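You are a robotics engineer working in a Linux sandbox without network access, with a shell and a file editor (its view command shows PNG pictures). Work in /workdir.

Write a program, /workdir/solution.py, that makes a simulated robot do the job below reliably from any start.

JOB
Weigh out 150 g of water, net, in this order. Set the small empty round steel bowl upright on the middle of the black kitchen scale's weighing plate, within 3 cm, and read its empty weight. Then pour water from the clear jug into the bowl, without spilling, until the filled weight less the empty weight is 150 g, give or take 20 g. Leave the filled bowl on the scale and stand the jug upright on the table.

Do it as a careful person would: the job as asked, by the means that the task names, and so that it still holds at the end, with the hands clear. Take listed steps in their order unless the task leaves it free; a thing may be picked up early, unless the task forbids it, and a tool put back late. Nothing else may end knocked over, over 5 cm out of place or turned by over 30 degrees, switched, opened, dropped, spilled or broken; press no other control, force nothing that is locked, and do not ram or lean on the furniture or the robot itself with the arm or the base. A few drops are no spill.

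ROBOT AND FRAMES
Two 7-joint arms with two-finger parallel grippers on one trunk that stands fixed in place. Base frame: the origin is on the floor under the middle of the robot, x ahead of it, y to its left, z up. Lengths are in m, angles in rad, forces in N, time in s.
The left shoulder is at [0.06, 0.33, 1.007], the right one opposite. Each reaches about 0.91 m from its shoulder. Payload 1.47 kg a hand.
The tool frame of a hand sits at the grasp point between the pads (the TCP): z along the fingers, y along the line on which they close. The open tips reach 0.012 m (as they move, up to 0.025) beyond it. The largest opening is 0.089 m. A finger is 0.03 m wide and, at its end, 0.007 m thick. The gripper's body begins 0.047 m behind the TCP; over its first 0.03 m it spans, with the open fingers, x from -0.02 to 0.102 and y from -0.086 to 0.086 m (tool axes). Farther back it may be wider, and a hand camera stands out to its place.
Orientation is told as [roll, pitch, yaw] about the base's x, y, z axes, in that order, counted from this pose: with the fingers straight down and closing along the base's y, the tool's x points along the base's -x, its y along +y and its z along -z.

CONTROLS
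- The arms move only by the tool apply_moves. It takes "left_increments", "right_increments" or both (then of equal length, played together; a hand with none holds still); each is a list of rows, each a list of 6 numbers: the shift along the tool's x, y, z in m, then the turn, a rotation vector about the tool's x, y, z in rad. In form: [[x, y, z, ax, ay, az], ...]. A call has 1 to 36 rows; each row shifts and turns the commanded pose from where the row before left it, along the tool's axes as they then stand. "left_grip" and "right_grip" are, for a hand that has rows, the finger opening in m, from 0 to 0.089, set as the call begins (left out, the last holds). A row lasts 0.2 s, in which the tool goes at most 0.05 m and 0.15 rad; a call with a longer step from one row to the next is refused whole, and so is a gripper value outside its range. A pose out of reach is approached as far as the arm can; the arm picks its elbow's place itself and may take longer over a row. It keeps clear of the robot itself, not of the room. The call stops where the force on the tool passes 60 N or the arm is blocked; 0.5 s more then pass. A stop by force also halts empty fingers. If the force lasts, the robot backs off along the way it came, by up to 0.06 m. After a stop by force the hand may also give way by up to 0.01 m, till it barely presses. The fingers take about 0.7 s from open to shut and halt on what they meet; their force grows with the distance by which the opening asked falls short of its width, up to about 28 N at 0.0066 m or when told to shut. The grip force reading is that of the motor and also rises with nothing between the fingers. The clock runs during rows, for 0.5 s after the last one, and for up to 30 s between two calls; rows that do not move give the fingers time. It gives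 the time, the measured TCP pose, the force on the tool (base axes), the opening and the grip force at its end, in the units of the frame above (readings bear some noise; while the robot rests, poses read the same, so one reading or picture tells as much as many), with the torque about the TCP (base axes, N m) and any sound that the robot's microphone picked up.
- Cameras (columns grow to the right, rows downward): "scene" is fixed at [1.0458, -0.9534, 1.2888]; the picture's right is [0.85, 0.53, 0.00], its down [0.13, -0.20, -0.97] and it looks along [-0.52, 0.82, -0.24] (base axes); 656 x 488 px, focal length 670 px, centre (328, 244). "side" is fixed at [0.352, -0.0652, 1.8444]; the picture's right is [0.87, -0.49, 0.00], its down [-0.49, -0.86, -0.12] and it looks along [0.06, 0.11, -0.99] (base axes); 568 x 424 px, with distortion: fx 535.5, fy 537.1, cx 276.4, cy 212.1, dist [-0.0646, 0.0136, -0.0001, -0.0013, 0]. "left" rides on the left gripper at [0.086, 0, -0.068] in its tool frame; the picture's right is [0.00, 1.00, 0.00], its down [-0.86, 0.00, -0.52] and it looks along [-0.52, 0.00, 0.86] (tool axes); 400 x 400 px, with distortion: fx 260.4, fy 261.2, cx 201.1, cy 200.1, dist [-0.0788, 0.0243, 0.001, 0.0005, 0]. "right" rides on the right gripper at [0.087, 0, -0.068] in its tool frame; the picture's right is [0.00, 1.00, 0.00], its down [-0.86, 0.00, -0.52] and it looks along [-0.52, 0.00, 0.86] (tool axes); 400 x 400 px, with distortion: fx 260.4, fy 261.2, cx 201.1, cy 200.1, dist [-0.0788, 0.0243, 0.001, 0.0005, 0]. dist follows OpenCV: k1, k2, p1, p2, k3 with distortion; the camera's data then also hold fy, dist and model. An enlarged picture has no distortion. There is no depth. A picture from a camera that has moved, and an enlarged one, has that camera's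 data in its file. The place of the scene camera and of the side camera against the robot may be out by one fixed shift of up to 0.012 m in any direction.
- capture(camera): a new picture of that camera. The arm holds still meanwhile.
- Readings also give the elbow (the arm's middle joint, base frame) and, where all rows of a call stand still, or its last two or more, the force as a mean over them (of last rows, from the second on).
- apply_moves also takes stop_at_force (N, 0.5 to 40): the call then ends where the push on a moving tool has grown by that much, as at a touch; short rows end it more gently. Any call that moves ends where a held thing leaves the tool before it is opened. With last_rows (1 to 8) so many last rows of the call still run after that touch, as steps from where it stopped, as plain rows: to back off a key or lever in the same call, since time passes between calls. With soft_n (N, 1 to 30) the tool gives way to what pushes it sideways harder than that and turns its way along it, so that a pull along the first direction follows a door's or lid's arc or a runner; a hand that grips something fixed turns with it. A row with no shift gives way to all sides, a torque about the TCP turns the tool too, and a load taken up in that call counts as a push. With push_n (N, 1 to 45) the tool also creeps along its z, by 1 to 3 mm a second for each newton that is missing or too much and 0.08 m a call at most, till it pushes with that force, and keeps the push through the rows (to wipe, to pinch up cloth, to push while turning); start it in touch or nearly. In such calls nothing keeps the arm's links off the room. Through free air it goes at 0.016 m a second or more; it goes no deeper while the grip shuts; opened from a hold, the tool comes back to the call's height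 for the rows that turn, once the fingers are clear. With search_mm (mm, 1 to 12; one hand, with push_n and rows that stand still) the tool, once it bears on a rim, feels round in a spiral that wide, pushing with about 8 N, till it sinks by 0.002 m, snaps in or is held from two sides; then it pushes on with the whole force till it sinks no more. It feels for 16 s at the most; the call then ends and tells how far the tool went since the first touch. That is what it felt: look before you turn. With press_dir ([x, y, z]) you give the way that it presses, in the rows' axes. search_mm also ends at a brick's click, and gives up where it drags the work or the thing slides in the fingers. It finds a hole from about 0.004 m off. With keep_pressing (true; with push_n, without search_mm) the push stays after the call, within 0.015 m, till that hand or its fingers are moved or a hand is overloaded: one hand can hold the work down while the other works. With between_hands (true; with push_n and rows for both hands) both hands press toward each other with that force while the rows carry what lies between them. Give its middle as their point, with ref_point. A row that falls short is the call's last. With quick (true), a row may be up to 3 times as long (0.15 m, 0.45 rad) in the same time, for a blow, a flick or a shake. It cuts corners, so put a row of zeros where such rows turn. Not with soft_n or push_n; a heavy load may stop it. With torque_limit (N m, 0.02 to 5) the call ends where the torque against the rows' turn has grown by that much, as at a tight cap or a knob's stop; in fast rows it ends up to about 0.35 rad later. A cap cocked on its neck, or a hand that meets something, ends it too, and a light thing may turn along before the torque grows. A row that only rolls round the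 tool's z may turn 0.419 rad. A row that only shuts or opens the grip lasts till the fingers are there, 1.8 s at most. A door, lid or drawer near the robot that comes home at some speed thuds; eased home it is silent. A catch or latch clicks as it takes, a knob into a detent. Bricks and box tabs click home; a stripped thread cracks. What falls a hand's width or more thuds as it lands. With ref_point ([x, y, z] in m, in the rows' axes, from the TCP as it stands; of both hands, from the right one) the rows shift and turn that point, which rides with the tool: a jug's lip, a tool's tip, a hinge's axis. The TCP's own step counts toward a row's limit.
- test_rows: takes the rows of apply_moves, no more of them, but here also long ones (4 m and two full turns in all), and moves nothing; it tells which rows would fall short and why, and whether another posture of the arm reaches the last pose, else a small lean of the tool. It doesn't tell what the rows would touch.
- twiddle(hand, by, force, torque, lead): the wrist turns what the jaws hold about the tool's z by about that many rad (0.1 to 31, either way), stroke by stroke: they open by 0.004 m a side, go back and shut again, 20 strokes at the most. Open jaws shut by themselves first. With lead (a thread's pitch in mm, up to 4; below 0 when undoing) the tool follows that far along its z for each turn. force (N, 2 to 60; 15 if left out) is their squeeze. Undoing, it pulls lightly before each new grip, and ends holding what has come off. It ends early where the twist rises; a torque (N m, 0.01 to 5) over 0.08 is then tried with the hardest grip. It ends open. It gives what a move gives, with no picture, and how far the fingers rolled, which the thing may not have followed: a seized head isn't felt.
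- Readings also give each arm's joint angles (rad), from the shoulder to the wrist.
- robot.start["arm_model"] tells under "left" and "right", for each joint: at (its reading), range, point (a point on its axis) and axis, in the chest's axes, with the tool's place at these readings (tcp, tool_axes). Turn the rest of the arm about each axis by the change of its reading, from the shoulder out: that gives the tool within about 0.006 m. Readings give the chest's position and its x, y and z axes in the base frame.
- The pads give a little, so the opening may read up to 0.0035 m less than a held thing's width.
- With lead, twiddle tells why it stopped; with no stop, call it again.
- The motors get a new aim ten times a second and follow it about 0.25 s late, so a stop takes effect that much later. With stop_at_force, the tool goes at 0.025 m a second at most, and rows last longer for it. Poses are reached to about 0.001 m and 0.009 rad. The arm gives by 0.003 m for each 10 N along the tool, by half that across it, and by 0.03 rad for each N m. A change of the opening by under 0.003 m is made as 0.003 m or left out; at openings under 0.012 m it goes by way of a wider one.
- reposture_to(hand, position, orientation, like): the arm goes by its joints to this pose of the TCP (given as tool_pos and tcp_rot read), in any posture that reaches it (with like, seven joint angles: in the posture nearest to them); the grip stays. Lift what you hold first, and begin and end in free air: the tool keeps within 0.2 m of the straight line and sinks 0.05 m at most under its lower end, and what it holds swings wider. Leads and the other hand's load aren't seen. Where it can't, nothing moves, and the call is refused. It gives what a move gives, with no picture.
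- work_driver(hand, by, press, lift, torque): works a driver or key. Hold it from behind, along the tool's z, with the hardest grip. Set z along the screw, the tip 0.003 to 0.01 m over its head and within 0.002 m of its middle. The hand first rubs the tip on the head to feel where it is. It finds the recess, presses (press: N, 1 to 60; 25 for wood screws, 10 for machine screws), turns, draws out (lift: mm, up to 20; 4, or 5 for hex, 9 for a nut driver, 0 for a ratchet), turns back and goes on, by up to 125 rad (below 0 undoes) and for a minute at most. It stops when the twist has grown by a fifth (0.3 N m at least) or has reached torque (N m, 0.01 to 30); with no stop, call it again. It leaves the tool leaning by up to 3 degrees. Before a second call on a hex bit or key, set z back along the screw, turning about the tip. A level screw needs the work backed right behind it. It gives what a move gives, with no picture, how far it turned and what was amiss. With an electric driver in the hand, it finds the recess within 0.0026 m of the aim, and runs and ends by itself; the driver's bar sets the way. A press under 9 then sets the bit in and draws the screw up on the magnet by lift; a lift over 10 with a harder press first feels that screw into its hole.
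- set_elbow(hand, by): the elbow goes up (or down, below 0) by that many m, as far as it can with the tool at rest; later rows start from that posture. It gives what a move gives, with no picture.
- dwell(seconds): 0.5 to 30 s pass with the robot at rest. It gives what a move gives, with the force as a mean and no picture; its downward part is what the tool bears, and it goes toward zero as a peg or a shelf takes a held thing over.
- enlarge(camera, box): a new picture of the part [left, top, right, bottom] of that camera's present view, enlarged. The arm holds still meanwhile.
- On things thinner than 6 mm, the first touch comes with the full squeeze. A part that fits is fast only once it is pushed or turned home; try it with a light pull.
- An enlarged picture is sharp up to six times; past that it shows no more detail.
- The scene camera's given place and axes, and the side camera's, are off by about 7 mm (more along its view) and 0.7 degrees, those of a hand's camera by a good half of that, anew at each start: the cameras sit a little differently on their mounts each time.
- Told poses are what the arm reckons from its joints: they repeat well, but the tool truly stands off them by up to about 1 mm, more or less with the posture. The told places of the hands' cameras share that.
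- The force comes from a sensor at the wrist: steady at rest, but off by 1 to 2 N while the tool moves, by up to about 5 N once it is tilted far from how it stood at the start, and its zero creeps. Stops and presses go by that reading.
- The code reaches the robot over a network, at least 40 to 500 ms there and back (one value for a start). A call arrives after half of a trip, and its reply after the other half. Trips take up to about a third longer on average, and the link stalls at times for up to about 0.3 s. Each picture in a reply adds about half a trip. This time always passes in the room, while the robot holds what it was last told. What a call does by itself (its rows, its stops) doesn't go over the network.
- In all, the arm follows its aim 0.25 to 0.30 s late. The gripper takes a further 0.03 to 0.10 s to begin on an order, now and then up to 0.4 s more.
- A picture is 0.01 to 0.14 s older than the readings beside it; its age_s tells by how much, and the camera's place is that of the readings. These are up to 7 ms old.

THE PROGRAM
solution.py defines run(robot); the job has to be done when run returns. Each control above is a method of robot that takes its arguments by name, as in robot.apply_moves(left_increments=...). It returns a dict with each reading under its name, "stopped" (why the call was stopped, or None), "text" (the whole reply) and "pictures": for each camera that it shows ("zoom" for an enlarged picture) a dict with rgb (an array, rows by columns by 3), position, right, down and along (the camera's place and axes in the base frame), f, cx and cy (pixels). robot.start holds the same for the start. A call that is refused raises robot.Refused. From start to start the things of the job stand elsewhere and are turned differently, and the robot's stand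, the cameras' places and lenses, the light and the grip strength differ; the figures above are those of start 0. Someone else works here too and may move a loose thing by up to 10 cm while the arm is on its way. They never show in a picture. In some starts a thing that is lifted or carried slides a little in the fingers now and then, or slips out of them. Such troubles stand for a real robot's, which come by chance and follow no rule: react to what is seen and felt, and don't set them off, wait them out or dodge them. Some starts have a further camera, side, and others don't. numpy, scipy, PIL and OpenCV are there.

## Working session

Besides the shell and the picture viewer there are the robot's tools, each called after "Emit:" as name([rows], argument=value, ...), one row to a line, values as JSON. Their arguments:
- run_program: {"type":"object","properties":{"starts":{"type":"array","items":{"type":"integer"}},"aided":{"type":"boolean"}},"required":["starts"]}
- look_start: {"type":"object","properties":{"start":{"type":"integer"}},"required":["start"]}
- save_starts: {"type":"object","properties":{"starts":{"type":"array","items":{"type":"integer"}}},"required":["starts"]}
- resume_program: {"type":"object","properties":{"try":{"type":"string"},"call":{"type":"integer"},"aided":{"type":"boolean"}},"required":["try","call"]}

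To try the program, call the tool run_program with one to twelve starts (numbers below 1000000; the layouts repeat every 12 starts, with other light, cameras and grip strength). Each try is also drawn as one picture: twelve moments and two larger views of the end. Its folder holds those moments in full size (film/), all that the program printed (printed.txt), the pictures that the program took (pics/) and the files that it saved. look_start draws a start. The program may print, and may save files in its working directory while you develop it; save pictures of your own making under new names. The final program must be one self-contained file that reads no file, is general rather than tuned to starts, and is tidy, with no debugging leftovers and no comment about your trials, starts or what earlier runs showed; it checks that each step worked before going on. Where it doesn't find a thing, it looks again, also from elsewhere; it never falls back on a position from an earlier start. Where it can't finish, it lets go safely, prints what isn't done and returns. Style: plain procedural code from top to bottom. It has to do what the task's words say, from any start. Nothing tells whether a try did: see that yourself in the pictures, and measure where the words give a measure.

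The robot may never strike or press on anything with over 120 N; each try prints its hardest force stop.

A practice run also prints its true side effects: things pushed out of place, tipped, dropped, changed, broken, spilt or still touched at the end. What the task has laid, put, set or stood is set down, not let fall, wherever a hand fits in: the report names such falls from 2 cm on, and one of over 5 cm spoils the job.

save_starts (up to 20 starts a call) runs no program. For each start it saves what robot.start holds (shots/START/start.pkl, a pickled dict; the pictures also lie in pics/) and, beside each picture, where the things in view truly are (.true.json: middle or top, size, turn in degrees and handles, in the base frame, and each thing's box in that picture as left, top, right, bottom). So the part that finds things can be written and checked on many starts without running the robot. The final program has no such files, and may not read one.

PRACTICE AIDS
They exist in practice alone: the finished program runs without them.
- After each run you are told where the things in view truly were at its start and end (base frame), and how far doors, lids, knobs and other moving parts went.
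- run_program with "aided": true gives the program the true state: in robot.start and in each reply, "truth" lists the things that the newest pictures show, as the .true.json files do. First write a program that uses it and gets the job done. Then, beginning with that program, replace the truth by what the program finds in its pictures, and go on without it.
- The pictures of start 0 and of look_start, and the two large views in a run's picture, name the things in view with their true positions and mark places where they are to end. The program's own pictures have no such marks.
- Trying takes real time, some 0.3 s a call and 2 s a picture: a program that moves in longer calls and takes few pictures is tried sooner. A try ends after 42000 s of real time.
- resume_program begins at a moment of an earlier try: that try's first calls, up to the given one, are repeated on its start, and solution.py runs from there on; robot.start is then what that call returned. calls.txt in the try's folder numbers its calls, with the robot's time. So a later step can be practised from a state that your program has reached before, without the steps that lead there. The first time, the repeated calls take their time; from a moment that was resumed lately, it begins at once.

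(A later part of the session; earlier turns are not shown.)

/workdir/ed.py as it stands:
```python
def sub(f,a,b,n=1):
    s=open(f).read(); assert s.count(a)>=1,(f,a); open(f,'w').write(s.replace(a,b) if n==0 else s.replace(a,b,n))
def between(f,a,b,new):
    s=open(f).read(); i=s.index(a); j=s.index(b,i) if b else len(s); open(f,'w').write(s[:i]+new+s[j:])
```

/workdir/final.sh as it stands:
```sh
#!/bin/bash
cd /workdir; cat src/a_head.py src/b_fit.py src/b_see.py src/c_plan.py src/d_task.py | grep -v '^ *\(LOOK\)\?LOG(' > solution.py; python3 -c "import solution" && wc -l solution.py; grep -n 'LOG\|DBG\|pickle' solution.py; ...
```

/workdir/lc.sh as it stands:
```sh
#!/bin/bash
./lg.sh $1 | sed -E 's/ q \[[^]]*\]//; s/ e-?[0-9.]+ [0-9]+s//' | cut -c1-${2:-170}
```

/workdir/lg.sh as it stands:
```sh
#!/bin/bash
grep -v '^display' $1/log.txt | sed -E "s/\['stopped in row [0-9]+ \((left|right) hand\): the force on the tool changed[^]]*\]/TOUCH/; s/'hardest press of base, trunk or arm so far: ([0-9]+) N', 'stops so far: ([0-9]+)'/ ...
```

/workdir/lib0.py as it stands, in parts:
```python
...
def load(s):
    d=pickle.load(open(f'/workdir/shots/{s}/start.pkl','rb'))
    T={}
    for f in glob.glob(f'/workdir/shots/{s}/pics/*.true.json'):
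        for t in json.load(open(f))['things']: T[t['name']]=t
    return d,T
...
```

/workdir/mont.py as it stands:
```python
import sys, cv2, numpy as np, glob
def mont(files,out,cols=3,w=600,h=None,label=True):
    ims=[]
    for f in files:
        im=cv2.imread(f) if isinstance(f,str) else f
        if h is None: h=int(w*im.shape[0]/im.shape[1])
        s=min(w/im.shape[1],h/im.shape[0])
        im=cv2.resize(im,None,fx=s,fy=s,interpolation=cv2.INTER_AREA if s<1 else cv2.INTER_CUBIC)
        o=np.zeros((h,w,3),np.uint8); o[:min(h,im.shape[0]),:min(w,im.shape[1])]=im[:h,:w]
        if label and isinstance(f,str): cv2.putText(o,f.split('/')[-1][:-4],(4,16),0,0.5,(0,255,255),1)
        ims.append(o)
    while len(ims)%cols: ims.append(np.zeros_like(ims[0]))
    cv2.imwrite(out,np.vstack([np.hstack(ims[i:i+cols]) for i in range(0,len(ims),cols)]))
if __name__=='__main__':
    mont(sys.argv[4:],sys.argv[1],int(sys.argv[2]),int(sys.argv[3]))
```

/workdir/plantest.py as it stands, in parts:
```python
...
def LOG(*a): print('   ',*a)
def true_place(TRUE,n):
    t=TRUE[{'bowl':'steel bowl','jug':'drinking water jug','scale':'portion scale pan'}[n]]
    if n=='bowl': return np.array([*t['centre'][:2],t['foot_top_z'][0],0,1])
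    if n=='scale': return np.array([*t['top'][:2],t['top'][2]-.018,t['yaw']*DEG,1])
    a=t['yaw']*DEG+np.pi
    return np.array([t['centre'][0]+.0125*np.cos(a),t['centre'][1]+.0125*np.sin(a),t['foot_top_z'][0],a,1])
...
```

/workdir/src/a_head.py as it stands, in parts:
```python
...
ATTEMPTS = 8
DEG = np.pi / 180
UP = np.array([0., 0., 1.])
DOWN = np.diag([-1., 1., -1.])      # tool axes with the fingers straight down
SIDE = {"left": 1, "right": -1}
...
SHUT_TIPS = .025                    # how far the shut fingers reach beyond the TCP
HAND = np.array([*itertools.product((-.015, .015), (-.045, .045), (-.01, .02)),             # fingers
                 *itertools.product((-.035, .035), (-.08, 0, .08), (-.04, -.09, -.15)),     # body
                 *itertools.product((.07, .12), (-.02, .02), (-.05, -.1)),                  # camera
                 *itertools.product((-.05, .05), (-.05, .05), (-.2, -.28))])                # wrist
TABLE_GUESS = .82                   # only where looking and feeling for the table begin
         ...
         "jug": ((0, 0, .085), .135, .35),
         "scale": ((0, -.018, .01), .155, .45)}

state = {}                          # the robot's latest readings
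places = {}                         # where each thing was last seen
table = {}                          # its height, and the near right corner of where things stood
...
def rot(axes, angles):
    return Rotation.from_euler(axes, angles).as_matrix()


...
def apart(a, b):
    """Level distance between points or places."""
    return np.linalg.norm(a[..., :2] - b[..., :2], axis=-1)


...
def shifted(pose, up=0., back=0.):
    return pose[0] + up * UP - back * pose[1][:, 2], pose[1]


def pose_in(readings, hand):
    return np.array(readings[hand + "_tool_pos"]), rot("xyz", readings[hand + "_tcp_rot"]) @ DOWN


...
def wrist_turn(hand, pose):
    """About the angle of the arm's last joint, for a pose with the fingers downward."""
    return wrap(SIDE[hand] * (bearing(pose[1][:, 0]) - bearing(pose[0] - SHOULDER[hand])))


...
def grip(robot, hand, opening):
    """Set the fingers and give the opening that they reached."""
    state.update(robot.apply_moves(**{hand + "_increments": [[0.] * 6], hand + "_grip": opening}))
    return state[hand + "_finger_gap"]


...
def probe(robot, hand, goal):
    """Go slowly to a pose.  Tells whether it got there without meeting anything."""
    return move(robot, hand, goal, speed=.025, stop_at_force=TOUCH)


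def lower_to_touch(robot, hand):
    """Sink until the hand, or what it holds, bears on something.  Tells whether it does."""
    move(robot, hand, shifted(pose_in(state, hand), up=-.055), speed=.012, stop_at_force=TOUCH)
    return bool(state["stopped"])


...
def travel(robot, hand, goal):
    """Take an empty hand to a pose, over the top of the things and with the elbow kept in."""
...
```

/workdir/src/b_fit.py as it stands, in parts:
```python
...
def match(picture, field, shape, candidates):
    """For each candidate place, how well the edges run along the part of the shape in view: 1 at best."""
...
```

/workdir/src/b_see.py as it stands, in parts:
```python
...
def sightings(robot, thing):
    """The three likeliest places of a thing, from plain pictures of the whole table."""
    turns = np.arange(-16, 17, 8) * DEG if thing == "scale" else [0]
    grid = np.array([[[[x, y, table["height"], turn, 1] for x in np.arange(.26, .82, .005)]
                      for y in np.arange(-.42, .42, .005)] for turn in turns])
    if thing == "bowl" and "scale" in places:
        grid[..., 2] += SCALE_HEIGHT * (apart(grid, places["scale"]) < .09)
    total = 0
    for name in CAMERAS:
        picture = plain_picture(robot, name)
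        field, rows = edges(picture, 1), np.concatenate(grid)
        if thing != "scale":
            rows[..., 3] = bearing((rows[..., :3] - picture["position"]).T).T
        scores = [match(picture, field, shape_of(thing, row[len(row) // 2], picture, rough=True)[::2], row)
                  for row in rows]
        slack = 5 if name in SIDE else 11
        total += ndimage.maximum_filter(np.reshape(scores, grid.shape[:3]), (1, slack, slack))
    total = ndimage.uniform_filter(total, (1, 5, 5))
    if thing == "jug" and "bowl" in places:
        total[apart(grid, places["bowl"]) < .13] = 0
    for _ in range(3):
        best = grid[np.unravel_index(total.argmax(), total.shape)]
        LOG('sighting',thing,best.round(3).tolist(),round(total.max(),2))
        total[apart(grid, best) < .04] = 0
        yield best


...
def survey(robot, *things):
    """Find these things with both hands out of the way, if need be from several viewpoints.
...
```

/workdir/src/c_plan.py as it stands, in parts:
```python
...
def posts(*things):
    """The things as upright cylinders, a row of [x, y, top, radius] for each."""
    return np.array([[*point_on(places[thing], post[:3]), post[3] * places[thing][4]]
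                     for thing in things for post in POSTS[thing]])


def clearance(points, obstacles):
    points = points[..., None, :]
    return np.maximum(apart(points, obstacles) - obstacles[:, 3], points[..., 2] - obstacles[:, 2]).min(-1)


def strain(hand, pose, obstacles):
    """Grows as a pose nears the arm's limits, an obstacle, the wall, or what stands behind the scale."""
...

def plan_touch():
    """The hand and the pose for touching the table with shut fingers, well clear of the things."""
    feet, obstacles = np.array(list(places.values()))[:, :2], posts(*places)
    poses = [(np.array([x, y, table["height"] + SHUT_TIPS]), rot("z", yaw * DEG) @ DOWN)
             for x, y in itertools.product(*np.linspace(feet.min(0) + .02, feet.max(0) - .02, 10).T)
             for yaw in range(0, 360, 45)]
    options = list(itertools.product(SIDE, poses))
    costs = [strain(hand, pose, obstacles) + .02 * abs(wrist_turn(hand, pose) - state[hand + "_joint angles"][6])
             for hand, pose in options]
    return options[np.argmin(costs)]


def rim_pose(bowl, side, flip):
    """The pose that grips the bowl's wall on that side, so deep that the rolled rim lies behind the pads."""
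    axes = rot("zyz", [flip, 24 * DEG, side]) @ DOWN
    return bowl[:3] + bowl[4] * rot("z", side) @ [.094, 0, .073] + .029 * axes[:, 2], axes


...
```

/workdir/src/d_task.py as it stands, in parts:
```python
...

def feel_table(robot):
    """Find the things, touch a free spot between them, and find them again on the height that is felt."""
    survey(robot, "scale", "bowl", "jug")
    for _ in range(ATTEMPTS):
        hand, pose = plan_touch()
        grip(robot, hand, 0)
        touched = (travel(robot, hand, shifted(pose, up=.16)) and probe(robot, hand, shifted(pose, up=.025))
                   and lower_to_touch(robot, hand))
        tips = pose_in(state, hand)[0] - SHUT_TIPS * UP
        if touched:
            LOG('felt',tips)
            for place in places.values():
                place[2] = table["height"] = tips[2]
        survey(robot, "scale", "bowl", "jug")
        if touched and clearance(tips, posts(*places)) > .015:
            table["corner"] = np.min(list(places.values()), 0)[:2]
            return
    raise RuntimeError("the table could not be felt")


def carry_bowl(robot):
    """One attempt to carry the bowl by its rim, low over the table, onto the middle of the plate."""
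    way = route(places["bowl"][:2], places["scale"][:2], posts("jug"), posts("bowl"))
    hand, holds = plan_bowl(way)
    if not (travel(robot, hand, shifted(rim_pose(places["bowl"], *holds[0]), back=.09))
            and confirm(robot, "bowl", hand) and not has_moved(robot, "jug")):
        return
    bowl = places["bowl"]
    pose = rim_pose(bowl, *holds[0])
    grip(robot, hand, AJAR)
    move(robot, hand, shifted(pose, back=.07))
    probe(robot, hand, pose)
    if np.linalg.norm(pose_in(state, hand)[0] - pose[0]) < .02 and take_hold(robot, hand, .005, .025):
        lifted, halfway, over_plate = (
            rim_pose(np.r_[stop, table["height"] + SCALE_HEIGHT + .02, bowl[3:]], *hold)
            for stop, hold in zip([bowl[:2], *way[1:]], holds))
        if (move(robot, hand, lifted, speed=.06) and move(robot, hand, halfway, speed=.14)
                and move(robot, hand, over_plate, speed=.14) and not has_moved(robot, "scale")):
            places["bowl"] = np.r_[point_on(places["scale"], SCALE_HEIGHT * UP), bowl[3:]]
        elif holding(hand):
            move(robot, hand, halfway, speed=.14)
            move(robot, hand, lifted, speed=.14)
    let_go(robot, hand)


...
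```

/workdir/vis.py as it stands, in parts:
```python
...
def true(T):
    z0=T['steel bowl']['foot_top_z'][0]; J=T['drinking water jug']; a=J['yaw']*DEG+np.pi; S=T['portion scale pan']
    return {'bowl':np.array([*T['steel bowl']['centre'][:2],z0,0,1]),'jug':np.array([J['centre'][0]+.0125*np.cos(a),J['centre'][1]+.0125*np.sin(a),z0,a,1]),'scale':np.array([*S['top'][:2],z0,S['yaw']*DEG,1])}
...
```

```bash
cd /workdir && ./lc.sh runs/019_start66 200 | grep -v '^sighting' | head -90
```

```text
R 5.3 [.36,-.38,1.21] F [.7,-.5,-1.2] gap .0888 
L 8.0 [.36,.15,1.2] F [-.2,.2,.4] gap .0888 
mounts {'left': array([-.00450934,-.00189033, .00033545]),'right': array([-.00571408, .00035984, .00785365]),'scene': array([.,.,.])}
look 1 scale [.64,.245] l .60 [3,1] y-0 s0.99 | r .80 [-2,4] y0 s1.01 | s .77 [6,-7] y-0 s1.00
look 2 bowl [.56,-.16] l .60 [-1,4] y0 s1.01 | r .63 [-1,2] y0 s1.00 | s .66 [0,-3] y0 s1.02
look 3 jug [.41,.285] l .48 [0,0] y0 s1.00 | r .53 [-1,7] y0 s0.99 | s .50 [-2,6] y2 s1.01
l 30.1 [.36,.15,1.2] F [-.1,-.2,.5] gap .0 
L 31.8 [.473,.083,1.05] F [.2,-.2,.0] gap .0 
l 33.3 [.473,.083,1.005] F [.2,-.2,.4] gap .0 
l 40.0 [.473,.082,.871] F [.0,-.1,.4] gap .0 
l 43.8 [.473,.083,.84] F [.2,.0,.8] gap .0 TOUCH 
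felt [.473 .0826 .8149]
l 46.5 [.473,.082,1.05] F [.0,.0,.0] gap .0 
L 48.2 [.36,.15,1.2] F [.1,-.1,.5] gap .0 
l 49.9 [.36,.15,1.2] F [.1,.0,.4] gap .0888 
look 4 scale [.644,.248] l .59 [7,2] y-0 s1.00 | r .80 [2,14] y0 s1.02 | s .76 [2,5] y-0 s1.02
look 5 bowl [.56,-.163] l .60 [2,1] y0 s1.02 | r .65 [2,6] y0 s1.01 | s .67 [0,0] y0 s1.02
look 6 jug [.41,.284] l .49 [2,1] y0 s1.01 | r .55 [0,17] y-1 s1.01 | s .48 [-1,13] y1 s1.02
plan left [[190.0,-90.0],[220.0,-90.0]] .07 [[.563,-.159],[.658,.211],[.648,.249]]
L 60.8 [.444,-.18,1.05] F [.1,-.1,1.0] gap .0888 
l 62.7 [.445,-.18,.944] F [.0,.0,.7] gap .0888 <bowl [.59,-.148,.856] foot .816 yaw -122.0 tilt 0>
enlarge <bowl [.609,-.138,.856] foot .816 yaw -122.0 tilt 0>
look 7 bowl [.563,-.159] l .39 [-14,4] y0 s1.02 | r .26 [-12,2] y0 s1.08 | s .21 [-17,4] y0 s0.98
l 65.7 [.445,-.18,1.051] F [.2,.0,.7] gap .0888 
L 69.1 [.36,.15,1.2] F [.0,.1,.5] gap .0888 
look 8 bowl [.563,-.159] l .22 [-14,4] y0 s1.08 | r .31 [-12,2] y0 s1.08 | s .25 [-16,1] y0 s0.97
look 9 bowl [.61,-.135] l .51 [1,0] y0 s1.01 | r .62 [2,7] y0 s1.02 | s .66 [4,-3] y0 s1.02
look 10 jug [.412,.286] l .48 [2,1] y0 s1.01 | r .54 [0,17] y-1 s1.00 | s .51 [-2,9] y2 s1.02
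look 11 scale [.648,.249] l .60 [7,3] y-0 s1.00 | r .80 [2,14] y0 s1.02 | s .76 [7,-2] y-0 s1.01
bowl off .3894078838441773
plan left [[190.0,-90.0],[220.0,-90.0]] .09 [[.61,-.138],[.655,.212],[.648,.249]]
L 84.1 [.491,-.159,1.05] F [.1,-.1,.9] gap .0888 
l 85.9 [.491,-.159,.944] F [.1,-.1,.9] gap .0888 
look 12 bowl [.61,-.138] l .56 [1,3] y0 s1.00 | r .53 [2,7] y0 s1.02 | s .64 [4,-6] y0 s1.02
look 13 jug [.412,.286] r .33 [0,17] y2 s1.00 | s .56 [0,6] y2 s1.02
l 90.0 [.491,-.159,.944] F [.2,.0,.9] gap .058 
l 91.3 [.501,-.154,.925] F [.0,-.2,.7] gap .058 
l 95.2 [.529,-.149,.862] F [.2,.0,.7] gap .058 
l 96.7 [.528,-.149,.863] F [.2,.9,1.4] gap .0108 <bowl [.607,-.141,.857] foot .815 yaw -124.0 tilt 1>
l 98.6 [.528,-.15,.9] F [.1,.0,-1.4] gap .01 <bowl [.607,-.142,.89] foot .845 yaw -125.0 tilt 2>
l 101.8 [.573,.141,.9] F [.2,.0,-1.1] gap .01 <bowl [.652,.149,.89] foot .846 yaw -124.0 tilt 2>
FAULT drop
l 103.1 [.573,.14,.9] F [.0,-.1,.1] gap .0584 ['heard: click'] <bowl [.636,.147,.876] foot .835 yaw -123.0 tilt 1>
l 105.4 [.553,.137,.946] F [-.3,.0,.4] gap .0584 <bowl [.616,.142,.887] foot .818 yaw -124.0 tilt 13>
l 107.3 [.553,.136,1.051] F [.1,.0,.9] gap .0584 <bowl [.615,.143,.874] foot .834 yaw -125.0 tilt 0>
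L 110.1 [.36,.15,1.2] F [.3,.2,.4] gap .0584 
l 111.4 [.36,.15,1.2] F [.1,.3,.4] gap .0884 
look 14 bowl [.61,-.135] l .08 [2,-305] y0 s1.06 | r .03 [9,-309] y0 s0.96 | s .02 [20,-250] y0 s1.01
look 15 bowl [.635,.155] l .57 [24,0] y0 s1.04 | r .58 [18,41] y0 s1.07 | s .56 [-3,28] y0 s1.06
look 16 jug [.412,.286] l .47 [2,1] y0 s1.01 | r .54 [0,17] y-1 s1.01 | s .45 [14,-8] y1 s1.02
look 17 scale [.648,.249] l .20 [10,0] y3 s1.01 | r .18 [-1,32] y6 s0.93 | s .31 [-30,47] y2 s1.03
look 18 scale [.625,.33] l .26 [-7,87] y0 s0.97 | r .46 [-7,76] y4 s0.98 | s .44 [-29,51] y4 s0.96
look 19 scale [.648,.249] l .20 [8,4] y3 s1.03 | r .18 [-2,26] y0 s0.92 | s .31 [-27,48] y-0 s1.04
look 20 scale [.625,.33] l .27 [1,84] y-0 s1.01 | r .46 [-7,77] y3 s0.97 | s .44 [-26,55] y6 s0.95
look 21 bowl [.639,.143] l .56 [24,0] y0 s1.05 | r .44 [23,30] y0 s1.08 | s .56 [4,19] y0 s1.06
bowl off .1805692387977533
plan left [[210.0,-90.0],[240.0,-90.0]] .18 [[.639,.143],[.679,.293],[.634,.324]]
L 150.5 [.532,.082,1.049] F [.2,.3,.3] gap .0884 
l 152.3 [.532,.082,.947] F [.2,.0,1.0] gap .0884 
look 22 bowl [.639,.143] l .38 [4,16] y0 s1.09 | r .30 [28,30] y0 s1.02 | s .54 [14,9] y0 s1.06
look 23 jug [.412,.286] r .50 [0,15] y1 s1.01 | s .18 [18,-16] y3 s0.98
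l 156.6 [.532,.081,.948] F [.3,.0,1.0] gap .0584 
l 158.0 [.539,.086,.928] F [.1,.2,1.1] gap .0584 
l 161.8 [.561,.097,.874] F [.1,.4,.5] gap .0584 TOUCH <bowl [.62,.145,.874] foot .834 yaw -124.0 tilt 0>
l 163.0 [.56,.097,.874] F [.0,.6,.8] gap .0092 <bowl [.627,.136,.877] foot .825 yaw -133.0 tilt 5>
l 164.8 [.564,.1,.903] F [.3,.2,-1.4] gap .0088 <bowl [.63,.139,.903] foot .853 yaw -134.0 tilt 5>
l 167.0 [.617,.232,.902] F [.2,.1,-1.4] gap .0088 <bowl [.671,.286,.903] foot .853 yaw -118.0 tilt 5>
l 168.7 [.59,.248,.904] F [.4,.4,-1.4] gap .0088 <bowl [.628,.315,.903] foot .853 yaw -104.0 tilt 5>
look 24 scale [.634,.324] l .27 [-6,38] y0 s0.99 | r .34 [0,38] y-0 s1.02 | s .23 [12,103] y2 s1.02
look 25 scale [.64,.235] l .21 [-1,-12] y2 s1.00 | r .71 [2,13] y0 s1.02 | s .63 [26,-19] y-0 s1.02
look 26 scale [.643,.26] l .25 [-6,38] y1 s1.00 | r .71 [2,13] y0 s1.02 | s .65 [25,-20] y-0 s1.02
l 185.8 [.618,.231,.903] F [.3,.2,-1.1] gap .0088 <bowl [.672,.286,.903] foot .853 yaw -119.0 tilt 5>
l 188.1 [.564,.099,.903] F [.2,.3,-1.2] gap .0088 <bowl [.629,.138,.903] foot .852 yaw -133.0 tilt 5>
l 192.0 [.564,.099,.873] F [.1,.2,.6] gap .0092 TOUCH <bowl [.63,.138,.876] foot .825 yaw -133.0 tilt 5>
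l 193.2 [.564,.099,.873] F [.1,.2,.8] gap .0576 <bowl [.629,.142,.874] foot .834 yaw -133.0 tilt 0>
l 195.3 [.546,.089,.919] F [.0,.2,.8] gap .0576 
l 197.4 [.545,.089,1.05] F [.2,.2,.6] gap .0576 
L 200.8 [.36,.15,1.2] F [.1,.3,.6] gap .0576 
l 202.1 [.36,.15,1.2] F [.2,.2,.6] gap .0884 
look 27 bowl [.639,.143] l .54 [25,0] y0 s1.05 | r .43 [23,31] y0 s1.08 | s .58 [15,10] y0 s1.06
look 28 jug [.412,.286] l .48 [2,1] y-0 s1.01 | r .54 [0,17] y-0 s1.01 | s .48 [23,-19] y1 s1.02
look 29 scale [.634,.324] l .26 [-2,81] y0 s1.03 | r .44 [-3,73] y1 s0.98 | s .47 [-1,45] y1 s0.94
look 30 scale [.64,.292] l .21 [0,55] y0 s1.03 | r .43 [-4,74] y3 s1.00 | s .48 [-3,45] y-0 s0.95
look 31 scale [.634,.324] l .27 [-3,81] y1 s1.03 | r .44 [-4,75] y3 s0.98 | s .47 [-1,45] y1 s0.94
look 32 scale [.64,.292] l .21 [1,54] y0 s1.04 | r .43 [-5,74] y3 s0.99 | s .48 [-3,45] y-0 s0.95
look 33 scale [.635,.325] l .25 [-3,81] y1 s1.03 | r .44 [-2,73] y1 s0.98 | s .43 [-19,47] y8 s0.95
look 34 scale [.675,.31] l .09 [40,91] y-8 s1.00 | r .43 [55,80] y-20 s1.04 | s .41 [25,49] y-7 s0.97
look 35 scale [.685,.115] l .30 [58,-123] y-1 s1.05 | r .14 [44,-121] y-12 s0.94 | s .34 [38,-153] y3 s0.97
R 234.9 [.46,-.199,1.2] F [.2,-1.1,-.9] gap .0888 
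L 236.4 [.46,.17,1.2] F [.3,.5,.2] gap .0884 
```

```bash
cd /workdir && cat > stat.py <<'E'
import re,glob,numpy as np,collections
D=collections.defaultdict(list)
for f in sorted(glob.glob('runs/01[789]_*/log.txt')):
    for l in open(f):
        m=re.match(r'look (\d+) (\w+) \[(.*?)\] (.*)',l)
        if not m: continue
        for c,s,x,y in re.findall(r'(\w) (-?[\d.]+) \[(-?\d+), (-?\d+)\]',m[4]):
            D[m[2],c].append((float(s),np.hypot(int(x),int(y)),f[5:16],int(m[1])))
for k in sorted(D):
    a=np.array([d[:2] for d in D[k]])
    t=a[a[:,1]<20,0]; fl=a[a[:,1]>35,0]
    print(k,len(t),'true pct',np.percentile(t,[1,5,10,25,50]).round(2),'false',len(fl),np.sort(fl)[-8:])
E
mv stat.py st1.py; python3 st1.py; grep -h 'look [14] scale' runs/01[789]_*/log.txt | cut -c1-140; for s in 64 67 71; do ./lg.sh runs/019_start$s | grep -E '^[lL] ' | grep -E 'e\.?0?\.4[1-9]' | cut -c1-150; echo; done
```

```text
('bowl', 'l') 231 true pct [0.17 0.23 0.29 0.48 0.53] false 23 [0.13 0.14 0.14 0.26 0.26 0.27 0.27 0.28]
('bowl', 'r') 311 true pct [0.31 0.33 0.4  0.46 0.52] false 40 [0.39 0.39 0.39 0.39 0.4  0.43 0.44 0.58]
('bowl', 's') 324 true pct [0.32 0.33 0.33 0.42 0.49] false 38 [0.39 0.39 0.39 0.39 0.39 0.39 0.39 0.47]
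('jug', 'l') 344 true pct [0.26 0.31 0.35 0.41 0.47] false 23 [0.17 0.17 0.17 0.17 0.18 0.19 0.21 0.22]
('jug', 'r') 341 true pct [0.19 0.34 0.4  0.46 0.5 ] false 25 [0.19 0.2  0.21 0.21 0.22 0.23 0.23 0.26]
('jug', 's') 354 true pct [0.26 0.32 0.34 0.41 0.46] false 22 [0.19 0.2  0.26 0.26 0.28 0.28 0.29 0.33]
('scale', 'l') 246 true pct [0.2  0.24 0.26 0.31 0.38] false 48 [0.27 0.27 0.27 0.27 0.3  0.3  0.31 0.31]
('scale', 'r') 231 true pct [0.35 0.41 0.54 0.59 0.64] false 60 [0.43 0.43 0.43 0.44 0.44 0.44 0.46 0.46]
('scale', 's') 205 true pct [0.27 0.36 0.44 0.54 0.61] false 74 [0.48 0.48 0.48 0.48 0.49 0.55 0.62 0.62]
look 1 scale [0.7, 0.04] l 0.59 [-5, 0] y0 s0.98 | r 0.80 [-4, 0] y0 s1.00 | s 0.75 [13, 10] y-1 s1.00
look 4 scale [0.696, 0.043] l 0.58 [-1, -1] y0 s0.99 | r 0.79 [-1, 5] y0 s1.01 | s 0.74 [0, 6] y-1 s1.01
look 1 scale [0.625, 0.155] l 0.67 [-8, 3] y-0 s0.97 | r 0.72 [3, 2] y0 s1.01 | s 0.73 [-23, 20] y1 s1.02
look 4 scale [0.626, 0.157] l 0.66 [-6, 3] y0 s0.98 | r 0.73 [6, 7] y-0 s1.02 | s 0.74 [-10, 17] y1 s1.03
look 1 scale [0.67, 0.04] l 0.50 [-2, 1] y-0 s0.98 | r 0.80 [-3, -1] y-0 s0.98 | s 0.77 [1, -4] y-0 s0.98
look 4 scale [0.677, 0.042] l 0.51 [0, 1] y-0 s0.99 | r 0.79 [-2, 2] y-0 s0.99 | s 0.77 [-4, 1] y0 s0.99
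look 1 scale [0.625, 0.24] l 0.52 [-7, 5] y0 s1.00 | r 0.73 [-13, -16] y1 s0.96 | s 0.81 [-1, -9] y1 s0.99
look 4 scale [0.634, 0.252] l 0.52 [-2, 7] y0 s1.02 | r 0.72 [-9, -7] y1 s0.97 | s 0.80 [-7, 0] y1 s1.00
look 1 scale [0.63, 0.08] l 0.59 [-3, -1] y-0 s0.99 | r 0.40 [4, 5] y1 s1.00 | s 0.35 [-14, -50] y-4 s1.02
look 4 scale [0.637, 0.083] l 0.61 [-2, -1] y-0 s0.99 | r 0.40 [2, 5] y-0 s1.01 | s 0.25 [6, 0] y-1 s1.06
look 1 scale [0.64, 0.175] l 0.62 [-4, 4] y-0 s0.98 | r 0.78 [0, -5] y-0 s0.98 | s 0.68 [1, -22] y-0 s0.97
look 4 scale [0.644, 0.184] l 0.61 [3, 5] y-0 s0.99 | r 0.79 [7, 8] y-0 s1.00 | s 0.67 [-2, 14] y-0 s0.99
look 1 scale [0.59, 0.045] l 0.53 [3, 3] y-1 s0.99 | r 0.82 [-1, 2] y-1 s1.00 | s 0.75 [-4, 5] y0 s1.00
look 4 scale [0.593, 0.044] l 0.52 [5, 2] y-1 s1.00 | r 0.82 [0, 5] y-1 s1.00 | s 0.74 [-2, 11] y0 s1.01
look 1 scale [0.65, 0.125] l 0.60 [-7, -1] y-0 s0.97 | r 0.81 [-8, -3] y-0 s0.99 | s 0.70 [-7, -26] y-0 s0.98
look 4 scale [0.656, 0.129] l 0.61 [0, -2] y-0 s0.99 | r 0.80 [-2, 8] y-0 s1.01 | s 0.69 [5, 10] y-0 s0.99
look 1 scale [0.64, 0.275] l 0.63 [1, -4] y1 s0.99 | r 0.74 [2, 9] y1 s1.02 | s 0.62 [-10, 41] y1 s1.02
look 4 scale [0.644, 0.268] l 0.59 [0, -4] y1 s0.99 | r 0.74 [0, 6] y1 s1.01 | s 0.60 [-6, 11] y2 s1.05
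look 1 scale [0.575, 0.13] l 0.59 [6, 2] y0 s1.00 | r 0.74 [0, 0] y0 s0.98 | s 0.69 [-17, 21] y-0 s1.04
look 4 scale [0.588, 0.129] l 0.59 [4, 2] y0 s0.99 | r 0.74 [-2, -4] y0 s0.98 | s 0.68 [10, -2] y0 s1.02
look 1 scale [0.665, 0.15] l 0.57 [-12, -3] y1 s0.96 | r 0.82 [-3, -9] y0 s0.97 | s 0.55 [-5, 41] y1 s1.03
look 4 scale [0.669, 0.147] l 0.57 [-4, -3] y1 s0.98 | r 0.82 [5, 5] y-0 s0.99 | s 0.55 [-8, 24] y1 s1.04
look 1 scale [0.63, 0.155] l 0.65 [6, 1] y1 s1.00 | r 0.74 [4, 7] y0 s1.00 | s 0.71 [-6, -11] y0 s0.98
look 4 scale [0.635, 0.157] l 0.64 [4, 1] y1 s1.00 | r 0.74 [3, 3] y-0 s0.99 | s 0.71 [-1, -10] y0 s0.98
look 1 scale [0.65, 0.125] l 0.58 [-7, -1] y-0 s0.97 | r 0.82 [-8, -3] y-0 s0.99 | s 0.70 [-7, -26] y-0 s0.98
look 4 scale [0.656, 0.129] l 0.62 [-1, -1] y-0 s0.99 | r 0.80 [-2, 8] y-0 s1.01 | s 0.70 [5, 9] y-0 s0.99
look 1 scale [0.64, 0.275] l 0.62 [1, -3] y1 s0.99 | r 0.75 [2, 9] y0 s1.02 | s 0.62 [-10, 41] y1 s1.02
look 4 scale [0.644, 0.269] l 0.61 [0, -4] y1 s0.99 | r 0.74 [1, 6] y0 s1.01 | s 0.61 [-3, 9] y1 s1.02
look 1 scale [0.695, 0.04] l 0.57 [-3, -1] y1 s0.98 | r 0.79 [-7, -11] y0 s0.96 | s 0.79 [2, 23] y0 s1.02
look 4 scale [0.698, 0.042] l 0.59 [1, -2] y1 s0.99 | r 0.78 [-3, -6] y0 s0.98 | s 0.80 [3, 12] y0 s1.03
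look 1 scale [0.635, 0.155] l 0.52 [6, -1] y0 s0.99 | r 0.73 [-2, 4] y0 s1.00 | s 0.44 [-3, 2] y-0 s1.01
look 4 scale [0.64, 0.153] l 0.54 [8, -1] y0 s1.00 | r 0.73 [0, 8] y1 s1.01 | s 0.46 [2, -1] y0 s1.03
look 1 scale [0.66, 0.04] l 0.45 [6, 0] y-0 s0.99 | r 0.75 [-12, -5] y0 s0.97 | s 0.48 [-8, 27] y-1 s0.95
look 1 scale [0.635, 0.245] l 0.63 [-3, 0] y-0 s0.98 | r 0.78 [5, -9] y-0 s0.98 | s 0.73 [-17, 25] y1 s1.03
look 4 scale [0.638, 0.247] l 0.62 [2, 1] y-0 s0.99 | r 0.77 [9, -1] y-0 s0.99 | s 0.73 [-3, 12] y1 s1.04
look 1 scale [0.63, 0.085] l 0.58 [-1, -2] y-0 s0.99 | r 0.41 [2, 8] y-0 s1.01 | s 0.43 [3, 5] y0 s0.99
look 4 scale [0.639, 0.082] l 0.59 [-2, -2] y-0 s0.99 | r 0.42 [1, 7] y-0 s1.01 | s 0.42 [2, 4] y-0 s0.99
look 1 scale [0.64, 0.175] l 0.58 [-2, 1] y-0 s0.98 | r 0.78 [4, -3] y-0 s0.99 | s 0.73 [4, -20] y0 s0.97
look 4 scale [0.646, 0.181] l 0.59 [4, 2] y-0 s0.99 | r 0.78 [11, 8] y-0 s1.00 | s 0.73 [-5, 9] y0 s0.98
look 1 scale [0.59, 0.04] l 0.53 [0, 0] y-1 s0.98 | r 0.75 [3, 3] y0 s1.00 | s 0.68 [8, 9] y-1 s1.01
look 4 scale [0.59, 0.041] l 0.52 [2, -1] y-1 s0.99 | r 0.75 [5, 6] y0 s1.01 | s 0.68 [3, 8] y-1 s1.02
look 1 scale [0.58, 0.125] l 0.56 [11, 1] y1 s1.01 | r 0.69 [-2, 7] y1 s1.01 | s 0.45 [14, -8] y-0 s0.99
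look 4 scale [0.593, 0.128] l 0.56 [8, 2] y0 s1.00 | r 0.69 [-5, 0] y1 s1.00 | s 0.44 [11, -12] y-0 s0.98
look 1 scale [0.67, 0.145] l 0.58 [-6, 2] y1 s0.98 | r 0.78 [-4, -12] y0 s0.97 | s 0.34 [-6, -52] y-1 s1.02
look 4 scale [0.675, 0.152] l 0.57 [2, 1] y1 s0.99 | r 0.78 [5, 1] y-0 s0.99 | s 0.35 [-1, -32] y0 s1.06
look 1 scale [0.63, 0.15] l 0.53 [7, -3] y0 s1.00 | r 0.77 [5, -2] y-0 s0.99 | s 0.51 [12, -25] y-0 s1.04
look 4 scale [0.636, 0.153] l 0.54 [6, -3] y0 s1.00 | r 0.77 [3, -4] y-0 s0.98 | s 0.78 [9, 26] y-0 s1.04
look 1 scale [0.695, 0.04] l 0.50 [-3, -3] y0 s0.98 | r 0.84 [-2, -6] y0 s0.98 | s 0.74 [7, 5] y0 s1.00
look 4 scale [0.698, 0.04] l 0.49 [1, -4] y0 s0.99 | r 0.84 [2, -1] y0 s0.99 | s 0.74 [1, 0] y0 s1.01
look 1 scale [0.63, 0.15] l 0.55 [-2, 0] y0 s0.98 | r 0.74 [0, -4] y0 s0.98 | s 0.78 [-10, 13] y1 s1.02
look 4 scale [0.632, 0.154] l 0.58 [0, 0] y0 s0.99 | r 0.73 [3, 0] y-0 s0.99 | s 0.79 [2, 8] y1 s1.02
look 1 scale [0.675, 0.04] l 0.48 [2, 0] y-0 s0.99 | r 0.78 [0, -2] y-0 s0.99 | s 0.38 [3, 20] y-0 s0.98
look 4 scale [0.681, 0.041] l 0.51 [3, 0] y-0 s0.99 | r 0.77 [2, 0] y-0 s0.99 | s 0.39 [3, 10] y-1 s0.98
look 1 scale [0.64, 0.245] l 0.60 [3, 1] y-0 s0.99 | r 0.80 [-2, 4] y0 s1.01 | s 0.77 [6, -7] y-0 s1.00
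look 4 scale [0.644, 0.248] l 0.59 [7, 2] y-0 s1.00 | r 0.80 [2, 14] y0 s1.02 | s 0.76 [2, 5] y-0 s1.02
look 1 scale [0.63, 0.085] l 0.67 [0, -1] y-0 s0.99 | r 0.42 [1, 7] y1 s0.99 | s 0.38 [3, -3] y-0 s1.00
look 4 scale [0.64, 0.083] l 0.68 [-1, -1] y-0 s0.99 | r 0.41 [1, 6] y0 s0.99 | s 0.38 [2, -2] y-0 s1.00
look 1 scale [0.635, 0.175] l 0.64 [-3, -2] y-1 s0.97 | r 0.70 [-9, -15] y0 s0.96 | s 0.62 [-10, -24] y1 s0.96
look 4 scale [0.645, 0.178] l 0.61 [-17, 0] y-0 s0.97 | r 0.33 [-29, 27] y1 s0.96 | s 0.30 [-26, 45] y2 s0.94
look 1 scale [0.59, 0.045] l 0.57 [-2, 2] y-1 s0.98 | r 0.82 [3, 2] y-1 s1.00 | s 0.78 [-5, 24] y-0 s1.00
look 4 scale [0.588, 0.043] l 0.57 [0, 2] y-1 s0.99 | r 0.82 [4, 5] y-1 s1.01 | s 0.78 [0, 2] y-1 s1.01
look 1 scale [0.645, 0.125] l 0.59 [-7, 1] y-1 s0.97 | r 0.75 [-11, -5] y0 s0.99 | s 0.77 [-6, -6] y0 s0.98
look 4 scale [0.656, 0.131] l 0.59 [-1, 1] y-1 s0.99 | r 0.76 [-4, 5] y0 s1.00 | s 0.77 [-9, 13] y0 s1.00
look 1 scale [0.645, 0.275] l 0.55 [6, 1] y1 s1.00 | r 0.73 [6, 7] y-0 s1.02 | s 0.51 [-12, 29] y1 s1.02
look 4 scale [0.649, 0.273] l 0.54 [5, 0] y0 s1.00 | r 0.72 [5, 5] y-0 s1.01 | s 0.52 [3, 5] y1 s1.03
look 1 scale [0.575, 0.13] l 0.57 [-1, 6] y1 s1.02 | r 0.76 [0, 13] y1 s1.02 | s 0.22 [-16, -46] y0 s1.04
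look 4 scale [0.581, 0.133] l 0.59 [-1, 4] y-0 s0.98 | r 0.76 [-3, 7] y1 s1.01 | s 0.25 [-2, 1] y1 s1.00
look 1 scale [0.67, 0.145] l 0.62 [-7, -2] y1 s0.97 | r 0.68 [-4, -10] y1 s0.98 | s 0.48 [14, -28] y-0 s0.94
look 4 scale [0.674, 0.148] l 0.61 [1, -2] y1 s0.99 | r 0.67 [3, 3] y1 s1.01 | s 0.48 [-6, 1] y-0 s0.96
look 1 scale [0.625, 0.155] l 0.60 [2, 0] y-0 s0.99 | r 0.77 [1, 1] y-0 s0.99 | s 0.77 [-6, 8] y1 s1.01
look 4 scale [0.631, 0.156] l 0.61 [1, 0] y-0 s0.99 | r 0.77 [0, -1] y-0 s0.99 | s 0.77 [-1, 1] y1 s1.01
L 110.3 [.324,.151,1.05] F [-.4,.0,.1] gap .0888 q [.6,-.7,.0,2.4,-.0,1.3,.5] e0.41 5s 
l 111.7 [.324,.151,1.013] F [-.4,.4,.3] gap .0888 q [.6,-.7,.0,2.5,-.0,1.2,.5] e0.41 2s 
l 115.6 [.323,.151,1.05] F [-.3,.2,.4] gap .0888 q [.6,-.7,.0,2.4,-.0,1.3,.5] e0.41 4s 
```

```bash
cd /workdir && cat mc.py; cat plantest.py; cat ed.py; python3 -c "
import json
for s in range(12):
    T=json.load(open(f'shots/{s}/pics/000_scene.true.json'))
    T=T['things'] if isinstance(T,dict) else T
    print(s,[(t['name'][:14],[round(v,2) for v in t.get('centre',t.get('top'))]) for t in T])
"
```

```text
from plantest import *
import plantest as P
rng=np.random.default_rng(0); C=[]
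P.LOG=lambda *a: C.append(a)
for s in range(12):
    d,T=load(s); out={}
    for th in ('bowl','jug','scale'):
      for k in range(10):
        while True:
            for n in ('scale','bowl','jug'): places[n]=true_place(T,n)
            a=rng.uniform(0,7); places[th][:2]+=rng.uniform(.05,.1)*np.r_[np.cos(a),np.sin(a)]
            A=posts(th); B=posts(*[n for n in places if n!=th])
            if min((apart(p,B)-B[:,3]-p[3]).min() for p in A)>.005 and places[th][0]>.34 and places[th][1]<.33: break
        table['height']=places['bowl'][2]
        spot = np.array([max(places["jug"][0], places["scale"][0] - .19), max(places["bowl"][1] - .04, min(-.06, places["scale"][1] - .16))])
        scale,jug=places['scale'],places['jug']; C.clear()
        if clearance(scale[:3], posts("jug")) < BOWL_RADIUS + .01:
            away = bearing(jug - scale); sp = scale[:3] + rot("z", away) @ [max(apart(jug, scale), .2), 0, 0]; y=away + np.copysign(90 * DEG, wrap(jug[3] - away))
            plan_jug(sp[:2],y); jug[:2]=sp[:2]; jug[3]=y
        plan_bowl(route(places["bowl"][:2], places["scale"][:2], posts("jug"), posts("bowl")))
        out.setdefault(th,[]).append('%s%.1f'%(C[-1][1][0],C[-1][3]))
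    print(s,' | '.join(k+' '+' '.join(sorted(v,key=lambda x:-float(x[1:]))[:4]) for k,v in out.items()),flush=True)
import time
exec(''.join(open('src/'+f).read() for f in ('a_head.py','b_fit.py','b_see.py','c_plan.py','d_task.py')))
from lib0 import load
def LOG(*a): print('   ',*a)
def true_place(TRUE,n):
    t=TRUE[{'bowl':'steel bowl','jug':'drinking water jug','scale':'portion scale pan'}[n]]
    if n=='bowl': return np.array([*t['centre'][:2],t['foot_top_z'][0],0,1])
    if n=='scale': return np.array([*t['top'][:2],t['top'][2]-.018,t['yaw']*DEG,1])
    a=t['yaw']*DEG+np.pi
    return np.array([t['centre'][0]+.0125*np.cos(a),t['centre'][1]+.0125*np.sin(a),t['foot_top_z'][0],a,1])
if __name__=='__main__':
  for s in range(12):
    d,T=load(s); print(s)
    for n in ('scale','bowl','jug'): places[n]=true_place(T,n)
    table['height']=places['bowl'][2]
    spot = np.array([max(places["jug"][0], places["scale"][0] - .19), max(places["bowl"][1] - .04, min(-.06, places["scale"][1] - .16))])
    scale,jug=places['scale'],places['jug']
    if clearance(scale[:3], posts("jug")) < BOWL_RADIUS + .01:
        away = bearing(jug - scale); sp = scale[:3] + rot("z", away) @ [max(apart(jug, scale), .2), 0, 0]; y=away + np.copysign(90 * DEG, wrap(jug[3] - away))
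        plan_jug(sp[:2],y); jug[:2]=sp[:2]; jug[3]=y
    t=time.time(); plan_bowl(route(places["bowl"][:2], places["scale"][:2], posts("jug"), posts("bowl"))); t1=time.time()
    places['bowl'][:3]=scale[:3]+[0,0,.018]
    plan_jug(spot,HOOK_YAW)
  print(t1-t,time.time()-t1)
def sub(f,a,b,n=1):
    s=open(f).read(); assert s.count(a)>=1,(f,a); open(f,'w').write(s.replace(a,b) if n==0 else s.replace(a,b,n))
def between(f,a,b,new):
    s=open(f).read(); i=s.index(a); j=s.index(b,i) if b else len(s); open(f,'w').write(s[:i]+new+s[j:])
0 [('steel bowl', [0.56, -0.16, 0.86]), ('portion scale ', [0.58, 0.13, 0.84]), ('drinking water', [0.38, 0.12, 0.9]), ('portion scale', [0.58, 0.11, 0.83])]
1 [('steel bowl', [0.64, -0.14, 0.85]), ('portion scale ', [0.68, 0.15, 0.83]), ('drinking water', [0.41, 0.04, 0.89])]
2 [('steel bowl', [0.43, -0.09, 0.86]), ('portion scale ', [0.63, 0.16, 0.84]), ('drinking water', [0.45, 0.12, 0.9]), ('portion scale', [0.63, 0.14, 0.83])]
3 [('steel bowl', [0.58, -0.27, 0.86]), ('portion scale ', [0.7, 0.04, 0.83]), ('drinking water', [0.48, 0.06, 0.89])]
4 [('steel bowl', [0.46, -0.09, 0.86]), ('portion scale ', [0.63, 0.15, 0.84]), ('drinking water', [0.4, 0.21, 0.89]), ('portion scale', [0.63, 0.14, 0.83])]
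5 [('steel bowl', [0.54, -0.25, 0.86]), ('portion scale ', [0.68, 0.04, 0.84]), ('drinking water', [0.47, -0.03, 0.89])]
6 [('steel bowl', [0.56, -0.17, 0.86]), ('portion scale ', [0.64, 0.25, 0.83]), ('drinking water', [0.42, 0.28, 0.89]), ('portion scale', [0.64, 0.23, 0.82])]
7 [('steel bowl', [0.62, -0.15, 0.86]), ('portion scale ', [0.64, 0.08, 0.84]), ('drinking water', [0.41, 0.2, 0.89]), ('portion scale', [0.64, 0.07, 0.83])]
8 [('steel bowl', [0.52, -0.13, 0.85]), ('portion scale ', [0.65, 0.18, 0.83]), ('drinking water', [0.48, 0.14, 0.89])]
9 [('steel bowl', [0.41, -0.21, 0.86]), ('portion scale ', [0.59, 0.04, 0.84]), ('drinking water', [0.37, 0.04, 0.89]), ('portion scale', [0.59, 0.02, 0.83]), ('portion scale ', [0.64, -0.07, 0.84])]
10 [('steel bowl', [0.53, -0.22, 0.85]), ('portion scale ', [0.66, 0.13, 0.83]), ('drinking water', [0.4, 0.22, 0.89]), ('portion scale', [0.66, 0.11, 0.82])]
11 [('steel bowl', [0.65, -0.06, 0.86]), ('portion scale ', [0.64, 0.27, 0.84]), ('drinking water', [0.47, 0.15, 0.9]), ('portion scale', [0.65, 0.25, 0.83])]
```

```bash
cd /workdir && rm -rf src_v3 && cp -r src src_v3 && cat > e1.py <<'E'
from ed import *
between('src/c_plan.py','def plan_touch():','def rim_pose','''def plan_touch(tried):
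    """The hand and the pose for touching the table: amid the things, but clear of them and of the spots tried."""
    feet, obstacles = np.array(list(places.values()))[:, :2], np.vstack([posts(*places), *tried])
    poses = [(np.array([x, y, table["height"] + SHUT_TIPS]), rot("z", yaw * DEG) @ DOWN)
             for x, y in itertools.product(*np.linspace(feet.min(0) - .04, feet.max(0) + .04, 15).T)
             for yaw in range(0, 360, 45)]
    options = list(itertools.product(SIDE, poses))
    costs = [strain(hand, pose, obstacles) + 3 * apart(pose[0], feet.mean(0))
             + .02 * abs(wrist_turn(hand, pose) - state[hand + "_joint angles"][6]) for hand, pose in options]
    return options[np.argmin(costs)]


''')
between('src/d_task.py','def feel_table(robot):','def carry_bowl','''def survey_table(robot, height):
    """Find all the things, taking the table to be this high."""
    table["height"] = height
    for place in places.values():
        place[2] = height
    survey(robot, "scale", "bowl", "jug")
    table["corner"] = np.min(list(places.values()), 0)[:2]


def feel_table(robot):
    """Find the things, touch a free spot among them, and find them again on the height that is felt."""
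    tried = []
    for _ in range(ATTEMPTS):
        survey_table(robot, TABLE_GUESS)
        hand, pose = plan_touch(tried)
        grip(robot, hand, 0)
        if (travel(robot, hand, shifted(pose, up=.16)) and probe(robot, hand, shifted(pose, up=.025))
                and lower_to_touch(robot, hand)):
            tips = pose_in(state, hand)[0] - SHUT_TIPS * UP
            LOG('felt',tips)
            survey_table(robot, tips[2])
            if clearance(tips, posts(*places)) > .015:
                return
        tried.append([*pose[0] + .05 * UP, .02])
    raise RuntimeError("the table could not be felt")


''')
sub('src/a_head.py','.155, .45)}','.155, .5)}')
sub('src/b_see.py','''SCALE_HEIGHT * (apart(grid, places["scale"]) < .09)''','''SCALE_HEIGHT * (clearance(grid[..., :3], posts("scale")) < 0)''')
E
python3 e1.py && cat > mc2.py <<'E'
from plantest import *
rng=np.random.default_rng(0)
state.update({'left_joint angles':[0]*6+[-2.5],'right_joint angles':[0]*6+[1.9]})
for s in range(12):
    d,T=load(s); out=[]
    for th in ('none','bowl','jug','scale'):
      for k in range(1 if th=='none' else 10):
        while True:
            for n in ('scale','bowl','jug'): places[n]=true_place(T,n)
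            f0=np.array(list(places.values()))[:,:2]
            if th=='none': break
            a=rng.uniform(0,7); places[th][:2]+=rng.uniform(.05,.1)*np.r_[np.cos(a),np.sin(a)]
            A=posts(th); B=posts(*[n for n in places if n!=th])
            if min((apart(p,B)-B[:,3]-p[3]).min() for p in A)>.005 and places[th][0]>.34 and places[th][1]<.33: break
        table['height']=places['bowl'][2]
        t=time.time(); hand,pose=plan_touch([]); t=time.time()-t
        f=np.array(list(places.values()))[:,:2]
        outside=max((f.min(0)-pose[0][:2]).max(),(pose[0][:2]-f.max(0)).max())
        out.append((th,hand[0],pose[0][:2].round(2).tolist(),round(float(clearance(pose[0]-SHUT_TIPS*UP,posts(*places))),3),round(float(clearance(pose[0]+HAND@pose[1].T,posts(*places)).min()),3),round(float(outside),3)))
    print(s,out[0],'| min tip',min(out,key=lambda o:o[3]),'| min hand',min(out,key=lambda o:o[4])[4],'| n outside',sum(o[5]>0.005 for o in out),'%.1fs'%t,flush=True)
E
python3 mc2.py
```

```text
0 ('none', 'r', [0.39, -0.02], 0.079, 0.044, -0.024) | min tip ('scale', 'l', [0.54, 0.04], 0.013, 0.016, -0.082) | min hand 0.016 | n outside 0 0.2s
1 ('none', 'r', [0.54, 0.06], 0.039, 0.027, -0.093) | min tip ('jug', 'r', [0.55, 0.06], 0.031, 0.019, -0.093) | min hand 0.019 | n outside 4 0.2s
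2 ('none', 'r', [0.59, -0.06], 0.062, 0.028, -0.031) | min tip ('bowl', 'r', [0.56, 0.03], -0.001, -0.0, -0.072) | min hand -0.0 | n outside 2 0.2s
3 ('none', 'r', [0.54, -0.05], 0.059, 0.017, -0.073) | min tip ('jug', 'r', [0.6, -0.09], 0.016, 0.015, -0.104) | min hand 0.011 | n outside 2 0.3s
4 ('none', 'r', [0.48, 0.11], 0.058, 0.022, -0.07) | min tip ('bowl', 'l', [0.52, 0.18], 0.021, 0.007, -0.029) | min hand 0.007 | n outside 2 0.2s
5 ('none', 'r', [0.6, -0.11], 0.017, 0.004, -0.081) | min tip ('scale', 'r', [0.6, -0.14], -0.009, -0.003, -0.084) | min hand -0.003 | n outside 8 0.3s
6 ('none', 'l', [0.5, 0.1], 0.065, 0.046, -0.093) | min tip ('bowl', 'l', [0.53, 0.09], 0.049, 0.04, -0.116) | min hand 0.031 | n outside 0 0.2s
7 ('none', 'r', [0.47, 0.03], 0.071, 0.047, -0.075) | min tip ('bowl', 'r', [0.5, 0.06], 0.047, 0.029, -0.098) | min hand 0.029 | n outside 1 0.3s
8 ('none', 'r', [0.6, -0.0], 0.04, 0.007, -0.05) | min tip ('bowl', 'r', [0.6, 0.02], 0.022, 0.013, -0.05) | min hand 0.002 | n outside 6 0.3s
9 ('none', 'r', [0.5, -0.08], 0.006, 0.012, -0.093) | min tip ('none', 'r', [0.5, -0.08], 0.006, 0.012, -0.093) | min hand 0.007 | n outside 5 0.2s
10 ('none', 'r', [0.51, 0.03], 0.05, 0.039, -0.103) | min tip ('jug', 'l', [0.54, -0.0], 0.038, 0.026, -0.085) | min hand 0.026 | n outside 0 0.3s
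11 ('none', 'l', [0.46, -0.07], 0.093, 0.057, 0.022) | min tip ('jug', 'l', [0.55, 0.13], 0.021, 0.017, -0.098) | min hand 0.005 | n outside 10 0.3s
```

```bash
cd /workdir && sed -i 's/+ 3 \* apart(pose\[0\], feet.mean(0))/+ .6 * apart(pose[0], feet.mean(0))/' src/c_plan.py && python3 mc2.py
```

```text
0 ('none', 'l', [0.34, -0.1], 0.127, 0.077, 0.019) | min tip ('bowl', 'r', [0.34, -0.05], 0.109, 0.074, 0.019) | min hand 0.052 | n outside 21 0.2s
1 ('none', 'r', [0.39, -0.16], 0.118, 0.069, 0.014) | min tip ('jug', 'r', [0.52, 0.06], 0.063, 0.045, -0.093) | min hand 0.045 | n outside 17 0.3s
2 ('none', 'r', [0.59, -0.06], 0.062, 0.028, -0.031) | min tip ('bowl', 'r', [0.56, 0.03], -0.001, -0.0, -0.072) | min hand -0.0 | n outside 14 0.2s
3 ('none', 'r', [0.43, -0.08], 0.079, 0.046, 0.04) | min tip ('jug', 'r', [0.46, -0.17], 0.053, 0.018, 0.04) | min hand 0.018 | n outside 25 0.3s
4 ('none', 'r', [0.48, 0.11], 0.058, 0.022, -0.07) | min tip ('bowl', 'l', [0.52, 0.18], 0.021, 0.007, -0.029) | min hand 0.007 | n outside 13 0.3s
5 ('none', 'r', [0.44, 0.08], 0.051, 0.015, 0.04) | min tip ('scale', 'r', [0.6, -0.14], -0.009, -0.003, -0.084) | min hand -0.003 | n outside 21 0.2s
6 ('none', 'l', [0.41, 0.06], 0.161, 0.083, -0.004) | min tip ('jug', 'l', [0.52, 0.08], 0.061, 0.047, -0.117) | min hand 0.047 | n outside 5 0.3s
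7 ('none', 'l', [0.4, -0.03], 0.137, 0.088, -0.006) | min tip ('jug', 'l', [0.44, 0.01], 0.096, 0.061, 0.04) | min hand 0.061 | n outside 10 0.3s
8 ('none', 'r', [0.63, -0.03], 0.048, 0.013, -0.014) | min tip ('scale', 'r', [0.54, 0.06], 0.028, 0.007, -0.06) | min hand 0.002 | n outside 15 0.2s
9 ('none', 'r', [0.5, -0.08], 0.006, 0.012, -0.093) | min tip ('none', 'r', [0.5, -0.08], 0.006, 0.012, -0.093) | min hand 0.011 | n outside 16 0.3s
10 ('none', 'l', [0.37, -0.0], 0.164, 0.08, 0.04) | min tip ('jug', 'r', [0.38, -0.02], 0.087, 0.049, 0.04) | min hand 0.043 | n outside 14 0.3s
11 ('none', 'l', [0.44, -0.1], 0.114, 0.08, 0.04) | min tip ('bowl', 'l', [0.44, -0.05], 0.035, 0.002, 0.04) | min hand 0.002 | n outside 31 0.3s
```

```bash
cd /workdir && python3 mont.py v/m1.png 4 400 $(for s in 0 1 2 3 4 5 6 7 8 9 10 11; do echo shots/$s/pics/000_scene.png; done)
```

```text
(no output)
```

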